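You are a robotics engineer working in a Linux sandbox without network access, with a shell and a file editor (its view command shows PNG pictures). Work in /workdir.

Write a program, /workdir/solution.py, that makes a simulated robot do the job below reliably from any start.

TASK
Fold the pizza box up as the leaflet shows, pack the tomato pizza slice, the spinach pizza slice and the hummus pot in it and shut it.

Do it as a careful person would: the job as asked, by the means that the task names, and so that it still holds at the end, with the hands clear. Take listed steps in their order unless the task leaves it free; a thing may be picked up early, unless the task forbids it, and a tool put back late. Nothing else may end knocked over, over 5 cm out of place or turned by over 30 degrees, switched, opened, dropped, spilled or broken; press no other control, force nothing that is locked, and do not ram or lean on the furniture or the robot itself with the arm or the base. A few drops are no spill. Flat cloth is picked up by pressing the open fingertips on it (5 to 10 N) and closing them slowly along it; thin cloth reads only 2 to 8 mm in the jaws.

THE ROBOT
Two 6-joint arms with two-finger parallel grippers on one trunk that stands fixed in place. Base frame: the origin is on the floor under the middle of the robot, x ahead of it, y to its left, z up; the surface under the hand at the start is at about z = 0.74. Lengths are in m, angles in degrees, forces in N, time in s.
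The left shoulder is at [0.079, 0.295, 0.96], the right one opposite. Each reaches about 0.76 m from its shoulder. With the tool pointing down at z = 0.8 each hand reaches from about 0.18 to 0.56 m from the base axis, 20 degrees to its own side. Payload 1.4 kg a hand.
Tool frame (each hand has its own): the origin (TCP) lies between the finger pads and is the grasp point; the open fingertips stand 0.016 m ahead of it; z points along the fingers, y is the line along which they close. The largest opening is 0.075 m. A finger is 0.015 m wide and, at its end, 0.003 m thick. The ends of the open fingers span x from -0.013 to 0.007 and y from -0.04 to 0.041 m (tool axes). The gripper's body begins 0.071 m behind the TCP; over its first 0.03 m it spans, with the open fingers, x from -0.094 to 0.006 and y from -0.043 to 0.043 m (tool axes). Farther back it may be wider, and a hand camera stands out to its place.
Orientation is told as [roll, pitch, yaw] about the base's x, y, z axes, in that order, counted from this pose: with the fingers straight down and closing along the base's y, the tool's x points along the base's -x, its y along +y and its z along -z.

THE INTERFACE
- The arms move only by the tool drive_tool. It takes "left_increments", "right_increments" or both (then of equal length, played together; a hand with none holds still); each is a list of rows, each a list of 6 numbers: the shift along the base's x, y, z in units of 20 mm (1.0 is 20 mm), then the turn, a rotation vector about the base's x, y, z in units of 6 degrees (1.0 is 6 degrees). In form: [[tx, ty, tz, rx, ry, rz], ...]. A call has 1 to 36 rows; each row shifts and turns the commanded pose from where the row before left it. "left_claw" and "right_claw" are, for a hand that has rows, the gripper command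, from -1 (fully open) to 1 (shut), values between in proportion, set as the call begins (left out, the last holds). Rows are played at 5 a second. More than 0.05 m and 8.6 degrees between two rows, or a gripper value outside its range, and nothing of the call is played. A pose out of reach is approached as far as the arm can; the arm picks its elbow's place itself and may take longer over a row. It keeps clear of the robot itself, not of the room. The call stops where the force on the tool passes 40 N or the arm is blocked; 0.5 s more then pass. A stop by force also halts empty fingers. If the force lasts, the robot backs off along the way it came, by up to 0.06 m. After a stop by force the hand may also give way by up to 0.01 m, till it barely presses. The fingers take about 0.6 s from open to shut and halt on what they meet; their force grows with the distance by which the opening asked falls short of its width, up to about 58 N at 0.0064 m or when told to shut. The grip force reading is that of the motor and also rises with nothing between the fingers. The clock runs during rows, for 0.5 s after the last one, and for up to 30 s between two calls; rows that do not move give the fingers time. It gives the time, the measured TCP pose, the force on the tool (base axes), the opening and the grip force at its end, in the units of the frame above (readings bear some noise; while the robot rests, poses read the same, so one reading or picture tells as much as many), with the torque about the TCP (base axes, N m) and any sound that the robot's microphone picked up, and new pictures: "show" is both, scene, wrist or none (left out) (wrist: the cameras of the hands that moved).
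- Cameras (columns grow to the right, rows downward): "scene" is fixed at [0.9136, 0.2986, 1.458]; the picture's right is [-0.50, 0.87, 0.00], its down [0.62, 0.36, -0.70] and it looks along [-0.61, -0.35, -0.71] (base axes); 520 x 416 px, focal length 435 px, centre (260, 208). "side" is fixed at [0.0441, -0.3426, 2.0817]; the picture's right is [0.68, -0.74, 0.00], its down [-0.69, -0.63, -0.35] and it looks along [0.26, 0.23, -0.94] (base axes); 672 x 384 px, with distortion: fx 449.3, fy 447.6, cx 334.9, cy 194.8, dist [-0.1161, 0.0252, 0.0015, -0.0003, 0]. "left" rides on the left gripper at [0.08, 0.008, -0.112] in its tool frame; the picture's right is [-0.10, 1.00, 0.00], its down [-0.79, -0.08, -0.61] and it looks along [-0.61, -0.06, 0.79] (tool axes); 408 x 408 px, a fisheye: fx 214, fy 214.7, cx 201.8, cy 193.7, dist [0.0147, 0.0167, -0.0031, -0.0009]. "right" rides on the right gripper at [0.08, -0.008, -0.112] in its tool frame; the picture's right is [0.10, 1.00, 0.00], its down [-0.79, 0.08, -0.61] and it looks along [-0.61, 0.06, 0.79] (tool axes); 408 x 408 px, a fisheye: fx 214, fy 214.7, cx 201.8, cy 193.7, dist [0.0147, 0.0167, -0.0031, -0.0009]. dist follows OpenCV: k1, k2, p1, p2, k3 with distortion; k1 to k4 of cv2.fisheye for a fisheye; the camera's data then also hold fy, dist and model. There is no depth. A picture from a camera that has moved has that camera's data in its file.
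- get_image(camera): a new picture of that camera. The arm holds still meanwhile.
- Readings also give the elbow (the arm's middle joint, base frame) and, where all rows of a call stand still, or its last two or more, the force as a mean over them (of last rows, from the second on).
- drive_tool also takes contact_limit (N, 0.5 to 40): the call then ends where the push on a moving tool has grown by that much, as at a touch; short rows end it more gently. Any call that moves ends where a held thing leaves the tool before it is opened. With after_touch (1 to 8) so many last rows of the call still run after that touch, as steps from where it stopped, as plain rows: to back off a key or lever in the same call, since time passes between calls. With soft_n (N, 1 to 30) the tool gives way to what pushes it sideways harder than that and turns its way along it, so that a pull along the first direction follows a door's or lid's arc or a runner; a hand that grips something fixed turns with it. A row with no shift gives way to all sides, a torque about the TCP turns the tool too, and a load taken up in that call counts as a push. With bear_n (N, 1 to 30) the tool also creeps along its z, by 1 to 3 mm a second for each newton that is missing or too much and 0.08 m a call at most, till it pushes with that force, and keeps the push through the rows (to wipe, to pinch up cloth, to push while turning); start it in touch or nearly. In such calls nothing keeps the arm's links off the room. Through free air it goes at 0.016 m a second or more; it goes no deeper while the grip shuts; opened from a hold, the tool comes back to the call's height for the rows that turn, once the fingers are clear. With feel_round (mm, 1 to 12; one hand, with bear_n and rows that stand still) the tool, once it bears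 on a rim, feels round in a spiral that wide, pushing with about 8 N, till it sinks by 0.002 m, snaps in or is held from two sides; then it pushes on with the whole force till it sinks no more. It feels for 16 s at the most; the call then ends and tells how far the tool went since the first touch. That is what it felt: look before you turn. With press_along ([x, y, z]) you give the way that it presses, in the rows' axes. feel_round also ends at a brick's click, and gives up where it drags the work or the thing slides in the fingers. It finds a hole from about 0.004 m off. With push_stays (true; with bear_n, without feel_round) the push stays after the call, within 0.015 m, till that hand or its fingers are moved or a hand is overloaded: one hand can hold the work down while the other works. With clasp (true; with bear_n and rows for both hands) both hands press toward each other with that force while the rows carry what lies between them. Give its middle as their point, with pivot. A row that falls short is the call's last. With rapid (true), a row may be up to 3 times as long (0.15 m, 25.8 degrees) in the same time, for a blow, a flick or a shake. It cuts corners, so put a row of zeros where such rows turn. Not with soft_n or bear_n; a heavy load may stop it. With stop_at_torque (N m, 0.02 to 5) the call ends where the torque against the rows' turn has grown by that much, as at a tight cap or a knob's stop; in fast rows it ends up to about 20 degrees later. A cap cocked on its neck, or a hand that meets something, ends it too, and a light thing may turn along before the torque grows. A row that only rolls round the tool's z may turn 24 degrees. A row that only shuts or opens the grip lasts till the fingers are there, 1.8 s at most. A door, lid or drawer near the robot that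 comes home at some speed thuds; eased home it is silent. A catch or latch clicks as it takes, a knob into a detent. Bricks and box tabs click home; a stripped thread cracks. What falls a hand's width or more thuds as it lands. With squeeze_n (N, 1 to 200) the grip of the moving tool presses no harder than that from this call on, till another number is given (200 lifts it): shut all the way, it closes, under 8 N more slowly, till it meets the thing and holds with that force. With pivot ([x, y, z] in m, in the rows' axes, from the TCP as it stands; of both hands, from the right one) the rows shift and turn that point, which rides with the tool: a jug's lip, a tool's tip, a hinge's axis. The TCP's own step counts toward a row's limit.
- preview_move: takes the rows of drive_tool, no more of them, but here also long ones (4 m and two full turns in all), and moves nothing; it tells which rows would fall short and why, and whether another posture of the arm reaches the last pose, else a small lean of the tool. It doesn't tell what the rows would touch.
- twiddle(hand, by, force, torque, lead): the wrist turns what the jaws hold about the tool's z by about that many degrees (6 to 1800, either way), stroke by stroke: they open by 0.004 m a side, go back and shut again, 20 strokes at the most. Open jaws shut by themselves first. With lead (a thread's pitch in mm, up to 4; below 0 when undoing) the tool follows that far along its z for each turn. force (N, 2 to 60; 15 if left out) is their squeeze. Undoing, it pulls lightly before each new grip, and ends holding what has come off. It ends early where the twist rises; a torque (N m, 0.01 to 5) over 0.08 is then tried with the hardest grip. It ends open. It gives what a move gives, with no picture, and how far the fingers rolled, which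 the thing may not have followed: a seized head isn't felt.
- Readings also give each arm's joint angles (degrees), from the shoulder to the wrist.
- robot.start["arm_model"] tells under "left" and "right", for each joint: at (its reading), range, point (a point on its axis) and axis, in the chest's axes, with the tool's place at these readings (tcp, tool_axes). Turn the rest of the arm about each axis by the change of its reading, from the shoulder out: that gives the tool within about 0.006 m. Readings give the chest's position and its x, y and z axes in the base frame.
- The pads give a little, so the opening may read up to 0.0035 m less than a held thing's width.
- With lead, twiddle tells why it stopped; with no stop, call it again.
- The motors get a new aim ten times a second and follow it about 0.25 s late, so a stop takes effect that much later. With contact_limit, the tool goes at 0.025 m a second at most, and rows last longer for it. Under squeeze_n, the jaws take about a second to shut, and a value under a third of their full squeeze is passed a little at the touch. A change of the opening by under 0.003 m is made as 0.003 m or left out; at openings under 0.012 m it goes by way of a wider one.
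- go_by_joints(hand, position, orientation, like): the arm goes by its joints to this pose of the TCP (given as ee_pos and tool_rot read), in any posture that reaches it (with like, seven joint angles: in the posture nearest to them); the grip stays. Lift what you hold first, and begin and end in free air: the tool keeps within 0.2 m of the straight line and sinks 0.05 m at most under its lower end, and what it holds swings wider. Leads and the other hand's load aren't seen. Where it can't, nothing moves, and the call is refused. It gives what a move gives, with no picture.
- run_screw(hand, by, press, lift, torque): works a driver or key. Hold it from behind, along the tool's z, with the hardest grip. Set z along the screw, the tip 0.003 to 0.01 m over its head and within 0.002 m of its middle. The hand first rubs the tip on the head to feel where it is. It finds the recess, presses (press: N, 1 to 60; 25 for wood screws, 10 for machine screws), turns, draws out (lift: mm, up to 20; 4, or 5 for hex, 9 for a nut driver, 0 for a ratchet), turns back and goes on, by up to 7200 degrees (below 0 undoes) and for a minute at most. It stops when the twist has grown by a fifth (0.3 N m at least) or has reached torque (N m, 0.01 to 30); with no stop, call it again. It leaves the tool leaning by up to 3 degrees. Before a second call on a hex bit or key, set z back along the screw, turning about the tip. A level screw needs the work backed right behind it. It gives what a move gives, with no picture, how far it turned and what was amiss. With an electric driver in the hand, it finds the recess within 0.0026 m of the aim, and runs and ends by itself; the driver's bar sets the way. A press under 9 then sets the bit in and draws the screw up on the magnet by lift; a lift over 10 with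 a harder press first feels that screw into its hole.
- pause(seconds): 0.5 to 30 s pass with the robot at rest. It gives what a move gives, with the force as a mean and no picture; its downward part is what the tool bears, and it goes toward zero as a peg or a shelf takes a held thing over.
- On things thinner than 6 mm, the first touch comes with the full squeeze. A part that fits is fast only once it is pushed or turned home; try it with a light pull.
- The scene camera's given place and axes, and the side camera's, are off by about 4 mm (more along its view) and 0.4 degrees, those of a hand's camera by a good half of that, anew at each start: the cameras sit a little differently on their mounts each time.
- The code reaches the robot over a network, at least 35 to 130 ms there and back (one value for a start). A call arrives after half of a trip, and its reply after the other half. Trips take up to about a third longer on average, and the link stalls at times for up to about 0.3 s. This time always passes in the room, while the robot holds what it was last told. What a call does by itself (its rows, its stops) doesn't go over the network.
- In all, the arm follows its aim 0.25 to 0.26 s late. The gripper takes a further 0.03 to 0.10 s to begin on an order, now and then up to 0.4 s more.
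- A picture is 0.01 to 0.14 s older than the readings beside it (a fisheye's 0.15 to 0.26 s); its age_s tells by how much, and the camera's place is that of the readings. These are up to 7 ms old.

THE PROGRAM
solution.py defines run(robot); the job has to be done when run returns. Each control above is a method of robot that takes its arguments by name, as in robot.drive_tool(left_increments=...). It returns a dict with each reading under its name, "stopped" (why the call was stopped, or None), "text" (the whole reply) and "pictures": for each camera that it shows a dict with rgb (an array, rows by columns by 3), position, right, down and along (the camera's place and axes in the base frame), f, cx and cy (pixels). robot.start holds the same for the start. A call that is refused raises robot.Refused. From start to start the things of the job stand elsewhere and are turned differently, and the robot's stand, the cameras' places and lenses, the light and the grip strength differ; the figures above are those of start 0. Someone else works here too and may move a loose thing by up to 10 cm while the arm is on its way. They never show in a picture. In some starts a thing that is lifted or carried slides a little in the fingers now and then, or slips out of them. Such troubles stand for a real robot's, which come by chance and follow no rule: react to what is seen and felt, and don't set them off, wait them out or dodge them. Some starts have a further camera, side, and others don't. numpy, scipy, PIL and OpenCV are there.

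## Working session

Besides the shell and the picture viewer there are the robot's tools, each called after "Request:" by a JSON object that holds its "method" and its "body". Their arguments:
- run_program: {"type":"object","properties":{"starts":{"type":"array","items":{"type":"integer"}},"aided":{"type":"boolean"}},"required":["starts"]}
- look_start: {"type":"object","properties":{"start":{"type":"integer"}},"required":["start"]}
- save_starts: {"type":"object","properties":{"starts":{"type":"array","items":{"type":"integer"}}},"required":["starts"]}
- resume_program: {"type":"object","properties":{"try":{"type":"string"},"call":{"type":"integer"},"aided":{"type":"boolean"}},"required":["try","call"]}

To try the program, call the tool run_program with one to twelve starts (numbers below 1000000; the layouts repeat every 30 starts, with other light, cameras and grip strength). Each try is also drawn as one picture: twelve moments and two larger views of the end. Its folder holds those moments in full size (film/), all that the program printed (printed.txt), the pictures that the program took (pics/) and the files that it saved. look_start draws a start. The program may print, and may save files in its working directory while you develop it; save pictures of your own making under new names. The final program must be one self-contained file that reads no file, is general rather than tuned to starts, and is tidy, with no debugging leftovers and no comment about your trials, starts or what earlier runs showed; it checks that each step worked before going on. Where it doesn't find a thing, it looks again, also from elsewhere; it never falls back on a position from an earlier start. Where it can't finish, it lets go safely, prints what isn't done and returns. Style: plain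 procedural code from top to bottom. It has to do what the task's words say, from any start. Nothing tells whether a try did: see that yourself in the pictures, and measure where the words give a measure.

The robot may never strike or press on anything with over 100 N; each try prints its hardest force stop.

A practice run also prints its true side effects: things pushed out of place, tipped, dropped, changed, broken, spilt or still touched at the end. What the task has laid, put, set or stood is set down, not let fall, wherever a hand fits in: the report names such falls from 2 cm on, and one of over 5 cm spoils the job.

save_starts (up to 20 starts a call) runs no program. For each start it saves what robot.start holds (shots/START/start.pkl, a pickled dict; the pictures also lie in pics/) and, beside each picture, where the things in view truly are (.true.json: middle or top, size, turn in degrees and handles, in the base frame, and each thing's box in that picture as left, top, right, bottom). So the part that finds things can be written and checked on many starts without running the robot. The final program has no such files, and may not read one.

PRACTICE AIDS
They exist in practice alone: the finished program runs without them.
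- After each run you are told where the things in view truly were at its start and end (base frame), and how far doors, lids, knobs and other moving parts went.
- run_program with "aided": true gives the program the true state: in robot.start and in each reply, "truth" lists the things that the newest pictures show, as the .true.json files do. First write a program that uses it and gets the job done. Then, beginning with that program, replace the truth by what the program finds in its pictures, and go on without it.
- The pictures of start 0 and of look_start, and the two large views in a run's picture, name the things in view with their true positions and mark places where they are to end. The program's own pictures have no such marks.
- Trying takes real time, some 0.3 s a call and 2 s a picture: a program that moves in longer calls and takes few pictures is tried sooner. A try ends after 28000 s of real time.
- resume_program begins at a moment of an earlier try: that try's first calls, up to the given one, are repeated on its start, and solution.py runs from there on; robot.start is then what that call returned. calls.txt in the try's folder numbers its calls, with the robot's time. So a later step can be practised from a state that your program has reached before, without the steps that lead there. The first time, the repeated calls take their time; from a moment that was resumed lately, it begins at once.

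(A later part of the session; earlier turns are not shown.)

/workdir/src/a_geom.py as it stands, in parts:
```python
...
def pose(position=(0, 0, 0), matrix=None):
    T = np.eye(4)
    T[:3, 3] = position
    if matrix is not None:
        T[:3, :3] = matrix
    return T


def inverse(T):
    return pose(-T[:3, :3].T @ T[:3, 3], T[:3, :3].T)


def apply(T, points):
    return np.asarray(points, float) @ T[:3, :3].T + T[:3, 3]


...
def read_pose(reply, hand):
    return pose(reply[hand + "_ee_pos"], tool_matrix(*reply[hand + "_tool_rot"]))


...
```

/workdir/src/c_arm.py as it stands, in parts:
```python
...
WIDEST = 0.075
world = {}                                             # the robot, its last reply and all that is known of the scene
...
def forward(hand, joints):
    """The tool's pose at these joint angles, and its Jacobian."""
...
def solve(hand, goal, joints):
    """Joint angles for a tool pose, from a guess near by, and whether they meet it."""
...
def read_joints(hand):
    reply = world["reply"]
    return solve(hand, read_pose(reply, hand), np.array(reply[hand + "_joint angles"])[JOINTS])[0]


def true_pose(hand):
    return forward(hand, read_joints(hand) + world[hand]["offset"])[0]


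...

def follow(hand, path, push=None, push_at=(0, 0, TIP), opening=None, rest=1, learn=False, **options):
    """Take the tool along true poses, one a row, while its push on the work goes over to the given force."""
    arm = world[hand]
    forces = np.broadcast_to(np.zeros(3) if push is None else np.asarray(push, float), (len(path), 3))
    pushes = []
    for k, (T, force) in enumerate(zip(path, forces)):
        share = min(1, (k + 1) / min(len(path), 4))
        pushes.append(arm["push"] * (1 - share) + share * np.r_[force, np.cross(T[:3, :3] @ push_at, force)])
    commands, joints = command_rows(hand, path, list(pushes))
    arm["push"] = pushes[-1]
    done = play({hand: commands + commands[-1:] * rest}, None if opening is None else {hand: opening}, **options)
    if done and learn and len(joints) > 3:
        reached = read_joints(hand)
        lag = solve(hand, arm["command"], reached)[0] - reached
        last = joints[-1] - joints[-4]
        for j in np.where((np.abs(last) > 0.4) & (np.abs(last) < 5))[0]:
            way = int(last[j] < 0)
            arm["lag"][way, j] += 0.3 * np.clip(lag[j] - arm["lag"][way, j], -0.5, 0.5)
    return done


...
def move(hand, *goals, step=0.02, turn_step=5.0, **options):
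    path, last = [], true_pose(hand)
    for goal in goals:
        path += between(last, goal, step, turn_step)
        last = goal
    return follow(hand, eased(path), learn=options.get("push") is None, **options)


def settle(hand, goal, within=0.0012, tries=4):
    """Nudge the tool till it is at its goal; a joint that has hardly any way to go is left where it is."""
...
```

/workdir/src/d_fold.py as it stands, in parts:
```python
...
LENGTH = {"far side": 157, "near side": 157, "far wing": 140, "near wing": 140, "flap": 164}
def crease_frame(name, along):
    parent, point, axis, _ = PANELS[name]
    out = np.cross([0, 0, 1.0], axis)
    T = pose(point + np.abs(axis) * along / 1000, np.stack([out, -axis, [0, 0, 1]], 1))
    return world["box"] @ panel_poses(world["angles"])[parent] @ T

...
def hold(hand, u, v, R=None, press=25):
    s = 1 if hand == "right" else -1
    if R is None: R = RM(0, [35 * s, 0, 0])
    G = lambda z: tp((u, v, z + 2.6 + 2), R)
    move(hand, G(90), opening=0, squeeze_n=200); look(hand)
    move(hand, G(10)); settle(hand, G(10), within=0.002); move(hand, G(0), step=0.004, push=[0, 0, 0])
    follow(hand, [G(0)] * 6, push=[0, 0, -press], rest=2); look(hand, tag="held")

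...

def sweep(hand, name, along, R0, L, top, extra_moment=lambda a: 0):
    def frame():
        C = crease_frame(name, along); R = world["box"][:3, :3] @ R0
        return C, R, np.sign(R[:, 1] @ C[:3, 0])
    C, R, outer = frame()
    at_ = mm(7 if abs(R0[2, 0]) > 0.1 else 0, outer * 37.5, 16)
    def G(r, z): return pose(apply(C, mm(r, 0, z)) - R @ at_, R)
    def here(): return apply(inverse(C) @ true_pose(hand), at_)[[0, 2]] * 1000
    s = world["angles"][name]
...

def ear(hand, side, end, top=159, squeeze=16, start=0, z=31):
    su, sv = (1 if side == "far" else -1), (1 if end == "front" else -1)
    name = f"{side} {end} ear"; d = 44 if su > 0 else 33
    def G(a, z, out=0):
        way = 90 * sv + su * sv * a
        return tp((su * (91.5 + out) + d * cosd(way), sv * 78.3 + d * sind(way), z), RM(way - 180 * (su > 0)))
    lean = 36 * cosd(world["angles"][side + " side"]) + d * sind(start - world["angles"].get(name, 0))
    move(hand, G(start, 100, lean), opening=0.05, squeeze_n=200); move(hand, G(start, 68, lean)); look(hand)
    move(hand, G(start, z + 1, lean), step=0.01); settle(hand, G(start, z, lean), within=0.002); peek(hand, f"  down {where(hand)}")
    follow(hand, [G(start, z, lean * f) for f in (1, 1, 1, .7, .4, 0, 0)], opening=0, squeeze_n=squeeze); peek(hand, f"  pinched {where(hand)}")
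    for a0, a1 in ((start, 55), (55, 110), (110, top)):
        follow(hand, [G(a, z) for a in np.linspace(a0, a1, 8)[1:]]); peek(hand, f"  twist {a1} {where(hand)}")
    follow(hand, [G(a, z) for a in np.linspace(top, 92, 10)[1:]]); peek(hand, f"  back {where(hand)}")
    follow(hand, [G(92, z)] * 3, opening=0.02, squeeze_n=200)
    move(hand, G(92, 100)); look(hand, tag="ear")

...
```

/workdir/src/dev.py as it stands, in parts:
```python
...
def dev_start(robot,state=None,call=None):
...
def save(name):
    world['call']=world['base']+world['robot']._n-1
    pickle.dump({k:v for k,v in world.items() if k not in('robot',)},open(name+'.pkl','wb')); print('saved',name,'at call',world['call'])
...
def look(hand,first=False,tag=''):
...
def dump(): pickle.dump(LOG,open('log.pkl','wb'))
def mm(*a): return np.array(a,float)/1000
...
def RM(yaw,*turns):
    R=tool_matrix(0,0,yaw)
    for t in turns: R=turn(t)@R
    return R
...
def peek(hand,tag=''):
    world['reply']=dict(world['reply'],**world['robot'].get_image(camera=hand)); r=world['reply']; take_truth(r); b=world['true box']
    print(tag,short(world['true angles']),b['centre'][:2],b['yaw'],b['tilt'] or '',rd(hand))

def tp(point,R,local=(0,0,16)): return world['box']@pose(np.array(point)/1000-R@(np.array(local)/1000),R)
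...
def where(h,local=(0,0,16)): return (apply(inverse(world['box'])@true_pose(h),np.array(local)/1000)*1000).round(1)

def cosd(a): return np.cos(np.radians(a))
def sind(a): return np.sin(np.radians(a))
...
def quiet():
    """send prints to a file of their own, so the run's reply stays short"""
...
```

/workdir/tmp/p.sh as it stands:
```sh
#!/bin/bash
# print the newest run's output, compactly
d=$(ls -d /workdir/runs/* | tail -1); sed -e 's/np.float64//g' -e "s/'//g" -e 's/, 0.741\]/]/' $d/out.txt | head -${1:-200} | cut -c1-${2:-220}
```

```bash
cd /workdir; tmp/p.sh 70 170 | grep -v "^look  " | cut -c1-170
```

```text
pinched [-0.3 78.9 31. ] {inner: 86} [0.394, -0.133] -172.0  w 9.0 g 37.8 F [1.6, -0.4, 1.3]
dragged [-0.  77.5 30.1] {} [0.38, -0.044] -172.0  w 9.0 g 38.0 F [6.4, -6.8, -1.7]
look dragged left 105 / 126 corr [-0.3 -2.   0.4] tips [[-1.2, 63.5, 99.2], [-1.4, 103.5, 99.4]] {top: 93} [0.38, -0.044, 0.742] -172.0 0 F [1.4, -0.5, -4.0] g 0.0
saved dragged at call 480
look held left 21 / 109 corr [0. 0. 0.] tips [[-2.1, -50.7, -1.5], [-2.1, -50.7, -1.5]] {} [0.38, -0.044] -172.0 0 F [-1.3, 1.6, 21.5] g 42.5
touch [37.3  1.7] {} [0.38, -0.044] -172.0  w 75.1 g 0.0 F [7.1, 0.9, 0.3]
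far wing 32 at [33.4 10.3] short 0.8 F 3.8 {fw: 26} [0.38, -0.044] -172.0  w 75.1 g 0.3 F [8.5, 1.2, -3.5]
far wing 50 at [28.8 20.9] short 2.1 F 3.8 {back: 2, fw: 37} [0.38, -0.044] -173.0  w 75.1 g 0.1 F [11.6, 0.9, -3.0]
far wing 68 at [23.6 28.5] short 7.0 F 4.1 {back: 4, fw: 44} [0.38, -0.044] -173.0  w 75.1 g 0.4 F [12.0, 0.8, -3.4]
far wing 87 at [ 3.8 31.7] short 0.2 F 5.2 {back: 0, fw: 74} [0.38, -0.044] -173.0  w 75.1 g 0.2 F [10.6, 0.1, -0.7]
far wing 105 at [-27.3  25.8] short -21.0 F 7.1 {fw: 126} [0.38, -0.044] -173.0  w 75.1 g 0.1 F [7.8, -0.2, -0.3]
far wing 123 at [-46.4  15. ] short -31.8 F 6.6 {fw: 159} [0.379, -0.044] -173.0  w 75.1 g 0.1 F [8.3, -0.2, 0.7]
far wing 142 at [-68.4   3.9] short -40.7 F 5.8 {fw: 82} [0.379, -0.044] -173.0  w 75.1 g 0.0 F [4.3, 1.2, -1.7]
far wing 160 at [-62.7   0.4] short -22.4 F 5.1 {} [0.379, -0.044] -173.0  w 74.8 g 0.0 F [1.3, 0.4, 8.4]
far wing 160 at [-61.6   1.3] short -21.2 F 3.6 {} [0.379, -0.044] -173.0  w 74.8 g 0.0 F [-1.0, -0.3, 1.6]
far wing 160 at [-40.5   4. ] short -11.3 F 2.2 {} [0.379, -0.044] -173.0  w 75.1 g 0.1 F [-2.7, -0.1, -0.8]
look swept right 117 / 141 corr [0.5 1.1 0.5] tips [[117.2, -184.5, 94.0], [42.1, -186.1, 93.6]] {fw: 63} [0.379, -0.044] -173.0 0 F [-0.6, -0.3, -3.5] g 0.0
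saved wing1 at call 520
touch [38.5  2.2] {} [0.379, -0.044] -173.0  w 75.1 g 0.0 F [-5.9, -1.0, 2.1]
near wing 30 at [36.  11.2] short 1.7 F 3.9 {back: 2, nw: 21} [0.38, -0.044] -173.0  w 75.1 g 0.4 F [-4.4, 1.4, -5.3]
near wing 49 at [33.5 22.2] short 4.9 F 3.9 {back: 4, nw: 27} [0.38, -0.044] -173.0  w 75.1 g 0.0 F [-6.2, 0.4, -5.4]
near wing 67 at [29.3 28.2] short 12.1 F 4.4 {lid: 1, nw: 33} [0.38, -0.044] -173.0  w 75.1 g 0.1 F [-10.7, -0.1, -0.5]
near wing 86 at [16.5 30.9] short 12.4 F 5.6 {lid: 2, nw: 38} [0.382, -0.044] -170.0  w 75.1 g 0.1 F [-13.6, -2.7, 1.7]
near wing 104 at [-33.   33.1] short -25.0 F 8.0 {back: 0, lid: 0, nw: 118} [0.382, -0.044] -170.0  w 75.1 g 0.3 F [-8.9, -1.4, 2.3]
near wing 123 at [-73.6  30.1] short -46.8 F 7.2 {nw: 64} [0.382, -0.044] -170.0  w 75.1 g 0.1 F [-6.4, -1.3, 2.1]
near wing 141 at [-66.4  18.6] short -28.1 F 6.4 {} [0.382, -0.044] -170.0  w 75.1 g 0.0 F [-5.4, -0.3, 2.0]
near wing 160 at [-50.3   5.8] short -13.1 F 5.7 {} [0.382, -0.044] -170.0  w 75.1 g 0.1 F [-6.2, -0.8, 1.8]
near wing 160 at [-40.    6.7] short -8.7 F 4.2 {} [0.382, -0.044] -170.0  w 75.1 g 0.1 F [3.4, 0.6, -2.4]
near wing 160 at [-32.8   6.4] short -6.5 F 2.7 {} [0.382, -0.044] -170.0  w 75.1 g 0.0 F [2.5, 0.2, -2.1]
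look swept right 129 / 141 corr [-1.1  0.1  1.3] tips [[-49.0, -185.8, 95.5], [-123.9, -180.4, 95.3]] {nw: 55} [0.382, -0.044] -170.0 0 F [0.0, -0.9, -2.8] g 0.0
saved wing2 at call 554
touch [33.   2.1] {} [0.382, -0.044] -170.0  w 75.1 g 0.3 F [3.9, -1.9, 0.1]
flap 26 at [32.   3.6] short 1.4 F 3.7 {flap: 18} [0.382, -0.044] -170.0  w 75.1 g 0.3 F [6.0, -4.2, -2.6]
flap 37 at [30.2 10.3] short 0.9 F 4.1 {flap: 23} [0.382, -0.044] -170.0  w 75.1 g 0.8 F [2.2, -4.7, -3.4]
flap 47 at [28.3 18.4] short 0.2 F 4.6 {lid: 2, flap: 28} [0.382, -0.044] -170.0  w 75.1 g 0.1 F [5.6, -5.8, -3.4]
flap 57 at [26.  23.3] short 2.6 F 4.6 {flap: 33} [0.382, -0.044] -170.0  w 75.1 g 0.1 F [7.9, -6.3, -1.9]
flap 67 at [19.4 27.3] short 2.3 F 5.2 {flap: 47} [0.382, -0.044] -170.0  w 75.1 g 0.1 F [6.9, -6.4, -1.9]
flap 78 at [ 6.7 30. ] short -3.4 F 5.8 {lid: 0, flap: 72} [0.382, -0.044] -170.0  w 75.1 g 0.1 F [7.8, -4.2, -0.8]
flap 88 at [-5.1 29.9] short -8.0 F 5.7 {flap: 89} [0.382, -0.044] -170.0  w 75.1 g 0.0 F [8.1, -3.8, 0.2]
flap 98 at [-14.1  29.3] short -11.2 F 6.9 {flap: 106} [0.382, -0.044] -170.0  w 75.1 g 0.0 F [5.6, -5.0, 0.2]
flap 98 at [-14.6  28.5] short -11.8 F 5.7 {flap: 109} [0.382, -0.044] -170.0  w 75.1 g 0.3 F [0.0, -2.2, 1.9]
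flap 98 at [-14.3  28.6] short -11.5 F 4.4 {} [0.382, -0.044] -170.0  w 75.1 g 0.1 F [-0.2, -1.3, 1.5]
look swept right 119 / 149 corr [ 0.6 -1.  -0.3] tips [[-0.6, -308.5, 88.0], [-0.3, -233.4, 88.0]] {flap: 61} [0.382, -0.044] -170.0 0 F [-0.4, -0.3, -4.2] g 0.0
saved flap at call 585
```

```bash
cd /workdir; python3 - <<'E'
s=open('src/d_fold.py').read()
a=s.index('def sweep('); b=s.index('def ear(')
s=s[:a]+'''def sweep(hand, name, along, R0, L, top, extra_moment=lambda a: 0, yields=0.88):
    def frame():
        C = crease_frame(name, along); R = world["box"][:3, :3] @ R0
        return C, R, np.sign(R[:, 1] @ C[:3, 0])
    C, R, outer = frame()
    at_ = mm(7 if abs(R0[2, 0]) > 0.1 else 0, outer * 37.5, 16)
    def G(r, z): return pose(apply(C, mm(r, 0, z)) - R @ at_, R)
    def here(): return apply(inverse(C) @ true_pose(hand), at_)[[0, 2]] * 1000
    s = world["angles"][name]; c = L - 13
    r0, z0 = L * cosd(s) + 9, max(1.5, L * sind(s) - 14)
    move(hand, G(r0, 70), opening=WIDEST, squeeze_n=200); look(hand); C, R, outer = frame()
    move(hand, G(r0, z0 + 1), step=0.01); settle(hand, G(r0, z0), within=0.002)
    follow(hand, [G(r, z0) for r in np.linspace(r0, r0 - 9, 4)] + [G(r0 - 9, z0)] * 3, push=C[:3, :3] @ [-2, 0, 0], push_at=at_)
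    def angle():
        r, z = here()
        return max(s, np.degrees(np.arccos(min(1, (r - 1) / L)))) if r > 1.3 else np.degrees(np.arctan2(z, r) + 1.3 / np.hypot(r, z))
    def spot(a, c):
        if a < 90: return np.array([L * cosd(a) + 1.3 * sind(a), L * sind(a) - L + c])
        return c * np.array([cosd(a), sind(a)]) + 1.3 * np.array([sind(a), -cosd(a)])
    def force(a, c, extra):
        M = yields * LENGTH[name] * np.clip((a - s + 4) / (21 + 0.56 * s), 0, 1) + extra_moment(a) * 1000
        if a < 90: return np.array([-(M / (L * sind(max(a, 30))) + extra), 0, 0])
        return (M / c + extra) * np.array([-sind(a), 0, cosd(a)])
    extra = 0
    for _ in range(30):
        a = angle(); r, z = here(); c_now = L - (L * sind(a) - z) if a < 90 else np.hypot(r, z)
        if a > top - 2: break
        step = min(14, max(4, (top - a) * 0.6)); slide = np.clip(c - c_now, -3, 1) * (a > 55)
        rows = [(a + step * f, c_now + slide * f) for f in (.33, .67, 1)]
        down = lambda a: np.array([cosd(a), 0, sind(a)]) * np.clip((c - c_now) * 0.5, -3, 0) * (55 < a < 130)
        if not follow(hand, [G(*spot(*x)) for x in rows], push=[C[:3, :3] @ (force(*x, extra) + down(x[0])) for x in rows], push_at=at_, ramp=2): raise SystemExit
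        gone = angle() - a
        extra = np.clip(extra * 0.9 + (step - gone) * 0.045, -2, 2.5)
        peek(hand, f"{name} {a:.0f}+{step:.0f} -> {angle():.0f} at {here().round(1)} extra {extra:.1f} F {np.linalg.norm(world[hand]['push'][:3]):.1f}")
    a = angle(); c_now = np.hypot(*here()); end = 0.64 * (a - 17) - 2
    back = np.linspace(a, max(end, 60), 7)[1:]; f = world[hand]["push"][:3]
    follow(hand, [G(*spot(x, c_now)) for x in back], push=[C[:3, :3] @ force(x, c_now, 0) * k for x, k in zip(back, np.linspace(.6, 0, 6))], push_at=at_, ramp=1)
    r, z = spot(back[-1], c_now)
    move(hand, G(r + 12, z + 6), G(r + 14, 90), step=0.01); look(hand, tag="swept")

'''+s[b:]
open('src/d_fold.py','w').write(s)
s=open('src/c_arm.py').read()
s=s.replace("rest=1, learn=False, **options","rest=1, learn=False, ramp=4, **options").replace("min(len(path), 4))","min(len(path), ramp))")
open('src/c_arm.py','w').write(s)
E
cat > solution.py <<'E'
import sys; sys.path.insert(0,'/workdir/src')
from d_fold import *
print=quiet()
def run(robot):
    dev_start(robot,'/workdir/runs/048_start28/dragged.pkl')
    L=RM(0,[0,-8,0],[-22,0,0])
    move('left',tp((0,-30,130),L))
    hold('left',0,-58,L,press=23); save('held')
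    sweep('right','far wing',-195,RM(90,[12,0,0]),40.6,158); save('wing1')
    move('right',tp((-60,-220,100),RM(90,[12,0,0])))
    sweep('right','near wing',-195,RM(90,[12,0,0]),40.6,158); save('wing2')
    move('right',tp((0,-290,100),RM(0)))
    sweep('right','flap',0,RM(0),40.3,95); save('flap')
    dump()
E
```

```text
(no output)
```

Request:
{"method": "resume_program", "body": {"try": "048_start28", "call": 480, "aided": true}}

```text
start 28: the program ran to its end; ended at 773 s after 84 calls; force stops 0; side effects: pz box is still touched; picture: runs/049_start28/film.png
truly, at the start (base frame, m): pizza box middle [0.387, -0.124, 0.741], turned -176.0 degrees; tomato pizza slice middle [0.326, 0.181, 0.748], turned -153.0 degrees; pizza box inside top [0.387, -0.126, 0.743], turned -176.0 degrees; spinach pizza slice middle [0.573, 0.091, 0.748], turned 11.0 degrees; hummus pot middle [0.711, 0.115, 0.75], turned -168.0 degrees; pizza box right side middle [0.271, -0.133, 0.741], turned to 0.0 degrees (shut 90.0, open 0.0); burner body middle [0.463, 0.58, 0.788], turned -90.0 degrees; pizza box right front ear middle [0.263, -0.026, 0.741], turned to -0.0 degrees (shut 90.0, open 0.0); small flame crown middle [0.298, 0.412, 0.75], turned -90.0 degrees; pizza box front wall middle [0.379, -0.018, 0.741], turned to -0.0 degrees (shut 90.0, open 0.0); pizza box wall top middle [0.377, 0.01, 0.741], turned to -0.0 degrees (shut 90.0, open 0.0); pizza box right back ear middle [0.28, -0.238, 0.741], turned to 0.0 degrees (shut 90.0, open 0.0); pizza box back wall middle [0.395, -0.23, 0.741], turned to -0.0 degrees (shut 90.0, open 0.0); pizza box inner wall middle [0.375, 0.037, 0.741], turned to 0.0 degrees (shut 90.0, open 0.0); enamel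 ring middle [0.408, 0.377, 0.747], turned -90.0 degrees; small enamel disc middle [0.298, 0.34, 0.747], turned -90.0 degrees
truly, at the end (base frame, m): pizza box middle [0.38, -0.043, 0.741], turned -173.0 degrees; tomato pizza slice middle [0.326, 0.181, 0.748], turned -153.0 degrees; pizza box inside top [0.38, -0.045, 0.743], turned -173.0 degrees; spinach pizza slice middle [0.573, 0.091, 0.748], turned 11.0 degrees; hummus pot middle [0.711, 0.115, 0.75], turned -168.0 degrees; pizza box back wall middle [0.393, -0.149, 0.742], turned to 0.3 degrees (shut 90.0, open 0.0); pizza box right back ear middle [0.326, -0.132, 0.766], turned to 82.3 degrees (shut 90.0, open 0.0); pizza box left back ear middle [0.454, -0.117, 0.766], turned to 81.6 degrees (shut 90.0, open 0.0); pizza box lid flap middle [0.416, -0.339, 0.755], turned to 44.0 degrees (shut 90.0, open 0.0); pizza box right side middle [0.289, -0.055, 0.766], turned to 90.4 degrees (shut 90.0, open 0.0); pizza box left side middle [0.471, -0.032, 0.766], turned to 89.6 degrees (shut 90.0, open 0.0); pizza box lid middle [0.405, -0.249, 0.742], turned to -0.3 degrees (shut 90.0, open 0.0); pizza box inner wall middle [0.371, 0.031, 0.766], turned to 86.7 degrees (shut 90.0, open 0.0); pizza box front wall middle [0.37, 0.038, 0.766], turned to 89.4 degrees (shut 90.0, open 0.0); pizza box wall top middle [0.37, 0.035, 0.79], turned to 92.5 degrees (shut 90.0, open 0.0); pizza box left lid wing middle [0.496, -0.241, 0.76], turned to 76.5 degrees (shut 90.0, open 0.0)
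truly, parts that move: pizza box right side turns from 90 (shut) to 0 (open) degrees: 0 at the start, 0 to 90.4 on the way, 90.4 at the end; pizza box right front ear turns from 90 (shut) to 0 (open) degrees: -0 at the start, -0 to 89.6 on the way, 89.6 at the end; pizza box front wall turns from 90 (shut) to 0 (open) degrees: -0 at the start, -0 to 89.5 on the way, 89.4 at the end; pizza box wall top turns from 90 (shut) to 0 (open) degrees: -0 at the start, -0 to 94.4 on the way, 92.5 at the end; pizza box right back ear turns from 90 (shut) to 0 (open) degrees: 0 at the start, 0 to 82.4 on the way, 82.3 at the end; pizza box back wall turns from 90 (shut) to 0 (open) degrees: -0 at the start, -0.1 to 2.9 on the way, 0.3 at the end; pizza box inner wall turns from 90 (shut) to 0 (open) degrees: 0 at the start, 0 to 86.7 on the way, 86.7 at the end; pizza box left back ear turns from 90 (shut) to 0 (open) degrees: 81.8 at the start, 81.6 to 81.8 on the way, 81.6 at the end
```

```bash
cd /workdir; tmp/p.sh 70 170 | grep -v "^look  " | sed -E 's/ +w [0-9.]+ g.*//' | cut -c1-150
```

```text
look held left 23 / 123 corr [0. 0. 0.] tips [[-3.3, -50.3, -1.7], [-3.3, -50.3, -1.7]] {} [0.38, -0.044] -172.0 0 F [-1.2, 0.9, 21.6] g 43.4
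saved held at call 487
far wing 26+14 -> 38 at [32.9 10.6] extra 0.1 F 4.7 {fw: 26} [0.38, -0.044] -172.0
far wing 38+14 -> 47 at [28.8 17.3] extra 0.3 F 3.9 {fw: 36} [0.38, -0.044] -173.0
far wing 47+14 -> 54 at [24.8 22.5] extra 0.6 F 4.0 {back: 2, fw: 42} [0.38, -0.044] -173.0
far wing 54+14 -> 59 at [21.6 24.5] extra 0.9 F 4.5 {fw: 46} [0.38, -0.044] -173.0
far wing 59+14 -> 69 at [15.7 26.3] extra 1.0 F 4.6 {back: 0, fw: 55} [0.38, -0.044] -173.0
far wing 69+14 -> 81 at [ 7.4 30.4] extra 1.0 F 4.2 {fw: 68} [0.38, -0.044] -173.0
far wing 81+14 -> 95 at [-1.5 32.1] extra 0.9 F 5.7 {fw: 81} [0.379, -0.044] -173.0
far wing 95+14 -> 106 at [-8.  32.2] extra 0.9 F 5.6 {fw: 90} [0.379, -0.044] -173.0
far wing 106+14 -> 108 at [-9.4 32.4] extra 1.4 F 5.8 {fw: 92} [0.379, -0.044] -173.0
far wing 108+14 -> 128 at [-16.   22.3] extra 1.0 F 6.2 {fw: 105} [0.379, -0.044] -173.0
far wing 128+14 -> 128 at [-15.6  21.7] extra 1.5 F 5.4 {} [0.379, -0.044] -173.0
far wing 128+14 -> 142 at [-20.4  17.4] extra 1.4 F 6.0 {fw: 119} [0.379, -0.044] -173.0
far wing 142+9 -> 162 at [-28.4  10.5] extra 0.8 F 5.8 {fw: 150} [0.379, -0.044] -173.0
look swept right 77 / 105 corr [0.6 1.4 0.3] tips [[107.6, -184.6, 92.2], [32.6, -186.2, 92.1]] {fw: 77} [0.379, -0.044] -173.0 0 F [0.3, -0.3, -4.5] 
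saved wing1 at call 520
near wing 12+14 -> 30 at [36.3 15.9] extra -0.2 F 4.0 {back: 2, nw: 18} [0.38, -0.044] -173.0
near wing 30+14 -> 36 at [34.  22.8] extra 0.2 F 4.2 {back: 3, nw: 24} [0.38, -0.044] -173.0
near wing 36+14 -> 114 at [-15.5  37.9] extra -2.0 F 4.2 {back: 0, nw: 13} [0.38, -0.044] -173.0
near wing 114+14 -> 120 at [-12.9  25.2] extra -1.4 F 3.2 {} [0.38, -0.044] -173.0
near wing 120+14 -> 154 at [-35.1  18.7] extra -2.0 F 3.0 {} [0.38, -0.044] -173.0
near wing 154+4 -> 165 at [-37.8  11.8] extra -2.0 F 1.4 {} [0.38, -0.044] -173.0
look swept right 129 / 153 corr [-0.2  0.2  0.1] tips [[-25.0, -188.5, 94.4], [-100.1, -188.2, 94.1]] {} [0.38, -0.044] -173.0 0 F [0.1, -0.8, -3.1] g
saved wing2 at call 544
flap 36+14 -> 45 at [29.6  9.3] extra 0.2 F 4.7 {flap: 26} [0.38, -0.044] -173.0
flap 45+14 -> 51 at [26.5 14.3] extra 0.6 F 4.4 {flap: 34} [0.38, -0.044] -173.0
flap 51+14 -> 57 at [22.9 19. ] extra 0.9 F 4.5 {flap: 42} [0.38, -0.044] -173.0
flap 57+14 -> 67 at [16.7 24.9] extra 1.0 F 4.6 {flap: 55} [0.38, -0.043] -173.0
flap 67+14 -> 82 at [ 6.3 30.3] extra 0.8 F 4.7 {flap: 72} [0.38, -0.043] -173.0
flap 82+8 -> 102 at [-4.4 26.5] extra 0.2 F 4.7 {flap: 88} [0.38, -0.043] -173.0
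look swept right 126 / 147 corr [ 0.8  0.2 -0.5] tips [[0.5, -319.8, 89.6], [0.5, -244.7, 89.6]] {flap: 44} [0.38, -0.043] -173.0 0 F [-0.1, 0.1, -3.7
saved flap at call 564
```

```bash
cd /workdir; cat > solution.py <<'E'
import sys; sys.path.insert(0,'/workdir/src')
from d_fold import *
print=quiet()
def run(robot):
    dev_start(robot,'/workdir/runs/048_start28/dragged.pkl')
    move('left',tp((0,150,170),RM(0))); out=[]
    h='right'
    for P,R in (((100,-320),RM(90)),((-60,-350),RM(45,[12,0,0]))):
        G=lambda z: tp((*P,z),R)
        move(h,G(60),opening=0.03,squeeze_n=200); look(h); move(h,G(12)); look(h); look(h)
        def rec(F):
            look(h); look(h); q=read_joints(h); T,J=forward(h,q+world[h]['offset'])
            cmd=solve(h,world[h]['command'],q)[0]
            out.append(dict(q=q,cmd=cmd,off=world[h]['offset'].copy(),J=J,push=world[h]['push'].copy(),T=T,read=read_pose(world['reply'],h),F=world['reply'][h+'_force'],M=world['reply'][h+'_wrist_torque']))
            print(F,world[h]['offset'].round(2),(cmd-q).round(1),where(h),((apply(T,[0,0,TIP])-apply(out[-1]['read'],[0,0,TIP]))*1000).round(1))
        rec(0)
        move(h,G(0),step=0.003,push=[0,0,0])
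        for F in ((0,0,-6),(0,0,-14),(0,0,-22),(3,0,-16),(6,0,-16),(0,0,-16),(-3,0,-16),(-6,0,-16),(0,3,-16),(0,6,-16),(0,-3,-16),(0,-6,-16),(0,0,-10)):
            follow(h,[true_pose(h)]*5,push=F); rec(F)
        follow(h,[true_pose(h)]*4); move(h,G(12)); rec(0); move(h,G(60))
    pickle.dump(out,open('flex.pkl','wb'))
E
```

```text
(no output)
```

Request:
{"method": "resume_program", "body": {"try": "048_start28", "call": 480, "aided": true}}

```text
start 28: the program ran to its end; ended at 756 s after 105 calls; force stops 0; side effects: none; picture: runs/050_start28/film.png
truly, at the start (base frame, m): pizza box middle [0.387, -0.124, 0.741], turned -176.0 degrees; tomato pizza slice middle [0.326, 0.181, 0.748], turned -153.0 degrees; pizza box inside top [0.387, -0.126, 0.743], turned -176.0 degrees; spinach pizza slice middle [0.573, 0.091, 0.748], turned 11.0 degrees; hummus pot middle [0.711, 0.115, 0.75], turned -168.0 degrees; pizza box right side middle [0.271, -0.133, 0.741], turned to 0.0 degrees (shut 90.0, open 0.0); burner body middle [0.463, 0.58, 0.788], turned -90.0 degrees; pizza box right front ear middle [0.263, -0.026, 0.741], turned to -0.0 degrees (shut 90.0, open 0.0); small flame crown middle [0.298, 0.412, 0.75], turned -90.0 degrees; pizza box front wall middle [0.379, -0.018, 0.741], turned to -0.0 degrees (shut 90.0, open 0.0); pizza box wall top middle [0.377, 0.01, 0.741], turned to -0.0 degrees (shut 90.0, open 0.0); pizza box right back ear middle [0.28, -0.238, 0.741], turned to 0.0 degrees (shut 90.0, open 0.0); pizza box back wall middle [0.395, -0.23, 0.741], turned to -0.0 degrees (shut 90.0, open 0.0); pizza box inner wall middle [0.375, 0.037, 0.741], turned to 0.0 degrees (shut 90.0, open 0.0); enamel ring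 middle [0.408, 0.377, 0.747], turned -90.0 degrees; small enamel disc middle [0.298, 0.34, 0.747], turned -90.0 degrees
truly, at the end (base frame, m): pizza box middle [0.38, -0.044, 0.742], turned -172.0 degrees; tomato pizza slice middle [0.326, 0.181, 0.748], turned -153.0 degrees; pizza box inside top [0.381, -0.045, 0.743], turned -172.0 degrees; spinach pizza slice middle [0.573, 0.091, 0.748], turned 11.0 degrees; hummus pot middle [0.711, 0.115, 0.75], turned -168.0 degrees; pizza box lid flap middle [0.421, -0.344, 0.747], turned to 16.1 degrees (shut 90.0, open 0.0); pizza box wall top middle [0.37, 0.034, 0.79], turned to 92.6 degrees (shut 90.0, open 0.0); pizza box right lid wing middle [0.304, -0.266, 0.745], turned to 11.7 degrees (shut 90.0, open 0.0); pizza box front wall middle [0.369, 0.038, 0.766], turned to 89.4 degrees (shut 90.0, open 0.0); pizza box inner wall middle [0.37, 0.031, 0.766], turned to 86.6 degrees (shut 90.0, open 0.0); pizza box lid middle [0.408, -0.249, 0.741], turned to 0.1 degrees (shut 90.0, open 0.0); pan support middle [0.409, 0.244, 0.781], turned 90.0 degrees; pan support middle [0.453, 0.244, 0.781], turned 90.0 degrees; pizza box left lid wing middle [0.513, -0.238, 0.746], turned to 13.4 degrees (shut 90.0, open 0.0); pizza box right side middle [0.29, -0.056, 0.766], turned to 90.4 degrees (shut 90.0, open 0.0); pizza box left side middle [0.471, -0.031, 0.766], turned to 89.7 degrees (shut 90.0, open 0.0)
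truly, parts that move: pizza box right side turns from 90 (shut) to 0 (open) degrees: 0 at the start, 0 to 90.4 on the way, 90.4 at the end; pizza box right front ear turns from 90 (shut) to 0 (open) degrees: -0 at the start, -0 to -0 on the way, -0 at the end; pizza box front wall turns from 90 (shut) to 0 (open) degrees: -0 at the start, -0 to 89.4 on the way, 89.4 at the end; pizza box wall top turns from 90 (shut) to 0 (open) degrees: -0 at the start, -0 to 92.6 on the way, 92.6 at the end; pizza box right back ear turns from 90 (shut) to 0 (open) degrees: 0 at the start, 0 to 82.3 on the way, 82.3 at the end; pizza box back wall turns from 90 (shut) to 0 (open) degrees: -0 at the start, -0.1 to -0 on the way, -0.1 at the end; pizza box inner wall turns from 90 (shut) to 0 (open) degrees: 0 at the start, 0 to 86.6 on the way, 86.6 at the end; pizza box left side turns from 90 (shut) to 0 (open) degrees: 89.7 at the start, 89.7 to 89.7 on the way, 89.7 at the end
```

```bash
cd /workdir; grep -v "^look  " runs/050_start28/out.txt | cut -c1-170
```

```text
0 [ 0.12 -1.77  3.25 -3.16 -1.09  1.3 ] [-0.   1.2  0.6 -0.3  0.6  1. ] [  99.3 -321.2    9.8] [-0.9  4.3  0. ]
(0, 0, -6) [ 0.07 -1.94  3.35 -3.33 -0.69  1.28] [ 0.1  1.7  0.6  0.4 -1.2  0.1] [  97.8 -321.    -0.6] [-0.2  2.6  1.4]
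(0, 0, -14) [-0.03 -2.    3.47 -3.55 -0.68  1.41] [ 0.1  4.1  2.   0.6 -3.4 -0. ] [  96.7 -321.7   -1.7] [-0.   1.8  1.4]
(0, 0, -22) [-0.19 -2.17  3.42 -3.6  -0.66  1.4 ] [-0.1  6.7  3.3  0.9 -5.4 -0.1] [  97.2 -322.2   -1.4] [1.  0.4 2.9]
(3, 0, -16) [-0.18 -2.17  3.67 -3.44 -0.72  1.49] [ 0.1  4.4  1.8 -3.5 -4.1 -0.6] [  96.8 -322.    -1.5] [-1.4  0.7  1.9]
(6, 0, -16) [-0.18 -2.31  3.75 -3.29 -0.66  1.51] [ 0.2  4.   0.7 -7.7 -4.  -1.4] [  97.5 -322.1   -0.6] [-2.1  0.4  2.7]
(0, 0, -16) [-0.22 -2.28  3.76 -3.7  -0.77  1.48] [ 0.2  4.8  2.4  0.3 -4.  -0. ] [  96.5 -323.1   -1.1] [-0.4  0.5  2.3]
(-3, 0, -16) [-0.17 -2.34  3.67 -4.15 -0.83  1.46] [ 0.   5.4  3.   4.8 -3.9  0.7] [  96.7 -323.2   -0.4] [2.5 1.1 3.1]
(-6, 0, -16) [-0.14 -2.39  3.5  -4.41 -0.79  1.4 ] [-0.2  5.7  3.8  9.4 -3.8  1.4] [  96.3 -323.5   -0.8] [5.  1.2 4.1]
(0, 3, -16) [-0.25 -2.27  3.79 -3.97 -0.56  1.47] [ 0.7  4.8  2.9  1.2 -6.9  0.1] [  96.8 -321.8   -1.5] [ 0.6 -0.4  2.3]
(0, 6, -16) [-0.28 -2.32  3.87 -3.89 -0.38  1.48] [  1.9   4.9   2.5   1.  -10.1  -0.2] [  97.1 -321.4   -1.1] [-0.2 -1.3  2.5]
(0, -3, -16) [-0.18 -2.33  3.82 -3.79 -1.03  1.58] [-0.5  5.   2.2  0.9 -1.2  0.1] [  96.1 -323.8   -1. ] [-0.2  1.6  2.3]
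(0, -6, -16) [-0.11 -2.26  3.87 -3.8  -1.44  1.62] [-1.8  4.8  2.4  0.5  2.   0.2] [  95.4 -324.2   -1.6] [-0.7  3.5  1.3]
(0, 0, -10) [-0.15 -2.22  3.93 -3.77 -0.89  1.6 ] [-0.2  2.9  1.6  0.5 -2.  -0.1] [  95.9 -323.4   -1.5] [-1.4  1.4  1.2]
0 [-0.27 -2.14  3.98 -3.88 -1.24  1.52] [ 0.7 -1.6 -0.6  1.   0.6 -0.3] [ 102.8 -322.6   12.3] [-1.4  1.5 -0.1]
0 [ 0.15 -1.97  3.31 -4.2  -2.04  0.99] [-0.3  1.   0.4 -0.3  0.3  0.8] [ -59.9 -349.6   10. ] [ 3.2  7.1 -1.5]
(0, 0, -6) [ 0.12 -1.85  3.19 -4.05 -1.97  1.02] [-0.   1.2  0.3 -1.1 -0.2 -0.1] [ -61.9 -347.8    1.6] [ 2.7  6.9 -1.5]
(0, 0, -14) [ 0.09 -1.79  3.05 -3.92 -1.99  1.02] [ 0.   2.8  1.  -2.8 -0.4 -0.3] [ -61.6 -347.8    0.9] [ 3.   6.7 -1.4]
(0, 0, -22) [ 0.04 -1.77  2.95 -3.77 -1.88  1.14] [-0.1  4.5  2.  -4.8 -0.8 -0.8] [ -61.8 -347.9    0.9] [ 2.7  6.1 -1.1]
(3, 0, -16) [-0.01 -1.7   2.91 -3.56 -1.79  1.21] [ 0.2  3.   0.3 -7.4 -1.5 -1.1] [ -61.8 -348.2    0.8] [ 1.6  5.9 -1.1]
(6, 0, -16) [-0.03 -1.65  2.84 -3.29 -1.81  1.19] [  0.4   2.4  -0.4 -11.8  -2.5  -1.7] [ -61.5 -348.3    1. ] [ 0.8  6.  -1. ]
(0, 0, -16) [ 0.   -1.67  2.65 -3.4  -1.59  1.18] [ 0.1  3.3  1.2 -3.8 -0.7 -0.7] [ -62.2 -348.9    1.6] [ 2.5  5.  -0.6]
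(-3, 0, -16) [ 0.1  -1.65  2.38 -3.58 -1.64  0.93] [-0.   3.7  2.2  0.2  0.  -0.1] [ -61.3 -349.9    2.4] [ 5.5  4.8 -0.3]
(-6, 0, -16) [ 0.18 -1.62  2.15 -3.73 -1.65  0.92] [-0.4  4.2  2.8  4.7  0.9  0.6] [ -61.8 -349.7    2.4] [ 7.8  4.6 -0.1]
(0, 3, -16) [ 0.06 -1.39  2.37 -3.26 -1.44  1.16] [ 0.4  3.5  1.6 -1.6 -3.5  0.1] [ -61.9 -347.8    1.1] [ 2.9  4.7 -1.2]
(0, 6, -16) [ 0.02 -1.36  2.33 -3.18 -1.16  1.26] [ 1.2  3.5  1.9 -1.2 -6.8  0.2] [ -62.  -347.8    1. ] [ 2.3  3.7 -1.2]
(0, -3, -16) [ 0.18 -1.49  2.08 -2.8  -1.81  1.09] [-0.2  3.2  1.1 -4.8  1.5 -0.8] [ -61.3 -350.4    2.6] [3.9 6.3 0.3]
(0, -6, -16) [ 0.28 -1.41  1.99 -2.66 -1.9   1.11] [-1.2  3.1  0.7 -5.9  5.1 -1.4] [ -61.6 -350.7    2.5] [3.9 7.2 0.1]
(0, 0, -10) [ 0.23 -1.33  1.92 -2.67 -1.39  1.14] [-0.1  1.9  0.8 -2.3 -0.1 -0.4] [ -61.6 -350.4    2.5] [ 3.6  5.3 -0. ]
0 [ 0.27 -1.05  1.86 -2.81 -1.39  1.11] [-0.4 -1.4  0.6 -0.3 -0.9 -0.5] [ -59.  -350.3   10.6] [ 3.7  5.5 -1.4]
```

```bash
cd /workdir; ls; ls src tmp; wc -l src/*.py; cat solution.py
```

```text
pics
runs
shots
solution.py
src
start0
tmp
src:
__pycache__
a_geom.py
b_track.py
c_arm.py
d_fold.py
dev.py

tmp:
__pycache__
a.png
all0.png
all1.png
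all2.png
blk.py
calib.py
chain.py
coll.py
earchk.py
earchk2.py
earchk3.py
fits.pkl
flatfit.py
frontchk.py
geo.py
lag.py
lag2.py
lag3.py
lag4.py
lay.py
maps.py
mont.py
ortho.py
p.sh
q.sh
reach.py
reach2.py
s0_left.png
s0_right.png
s0_scene.png
s0_side.png
shape.py
tips.py
wingchk.py
  144 src/a_geom.py
  147 src/b_track.py
  193 src/c_arm.py
  242 src/d_fold.py
   90 src/dev.py
  816 total
import sys; sys.path.insert(0,'/workdir/src')
from d_fold import *
print=quiet()
def run(robot):
    dev_start(robot,'/workdir/runs/048_start28/dragged.pkl')
    move('left',tp((0,150,170),RM(0))); out=[]
    h='right'
    for P,R in (((100,-320),RM(90)),((-60,-350),RM(45,[12,0,0]))):
        G=lambda z: tp((*P,z),R)
        move(h,G(60),opening=0.03,squeeze_n=200); look(h); move(h,G(12)); look(h); look(h)
        def rec(F):
            look(h); look(h); q=read_joints(h); T,J=forward(h,q+world[h]['offset'])
            cmd=solve(h,world[h]['command'],q)[0]
            out.append(dict(q=q,cmd=cmd,off=world[h]['offset'].copy(),J=J,push=world[h]['push'].copy(),T=T,read=read_pose(world['reply'],h),F=world['reply'][h+'_force'],M=world['reply'][h+'_wrist_torque']))
            print(F,world[h]['offset'].round(2),(cmd-q).round(1),where(h),((apply(T,[0,0,TIP])-apply(out[-1]['read'],[0,0,TIP]))*1000).round(1))
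        rec(0)
        move(h,G(0),step=0.003,push=[0,0,0])
        for F in ((0,0,-6),(0,0,-14),(0,0,-22),(3,0,-16),(6,0,-16),(0,0,-16),(-3,0,-16),(-6,0,-16),(0,3,-16),(0,6,-16),(0,-3,-16),(0,-6,-16),(0,0,-10)):
            follow(h,[true_pose(h)]*5,push=F); rec(F)
        follow(h,[true_pose(h)]*4); move(h,G(12)); rec(0); move(h,G(60))
    pickle.dump(out,open('flex.pkl','wb'))
```

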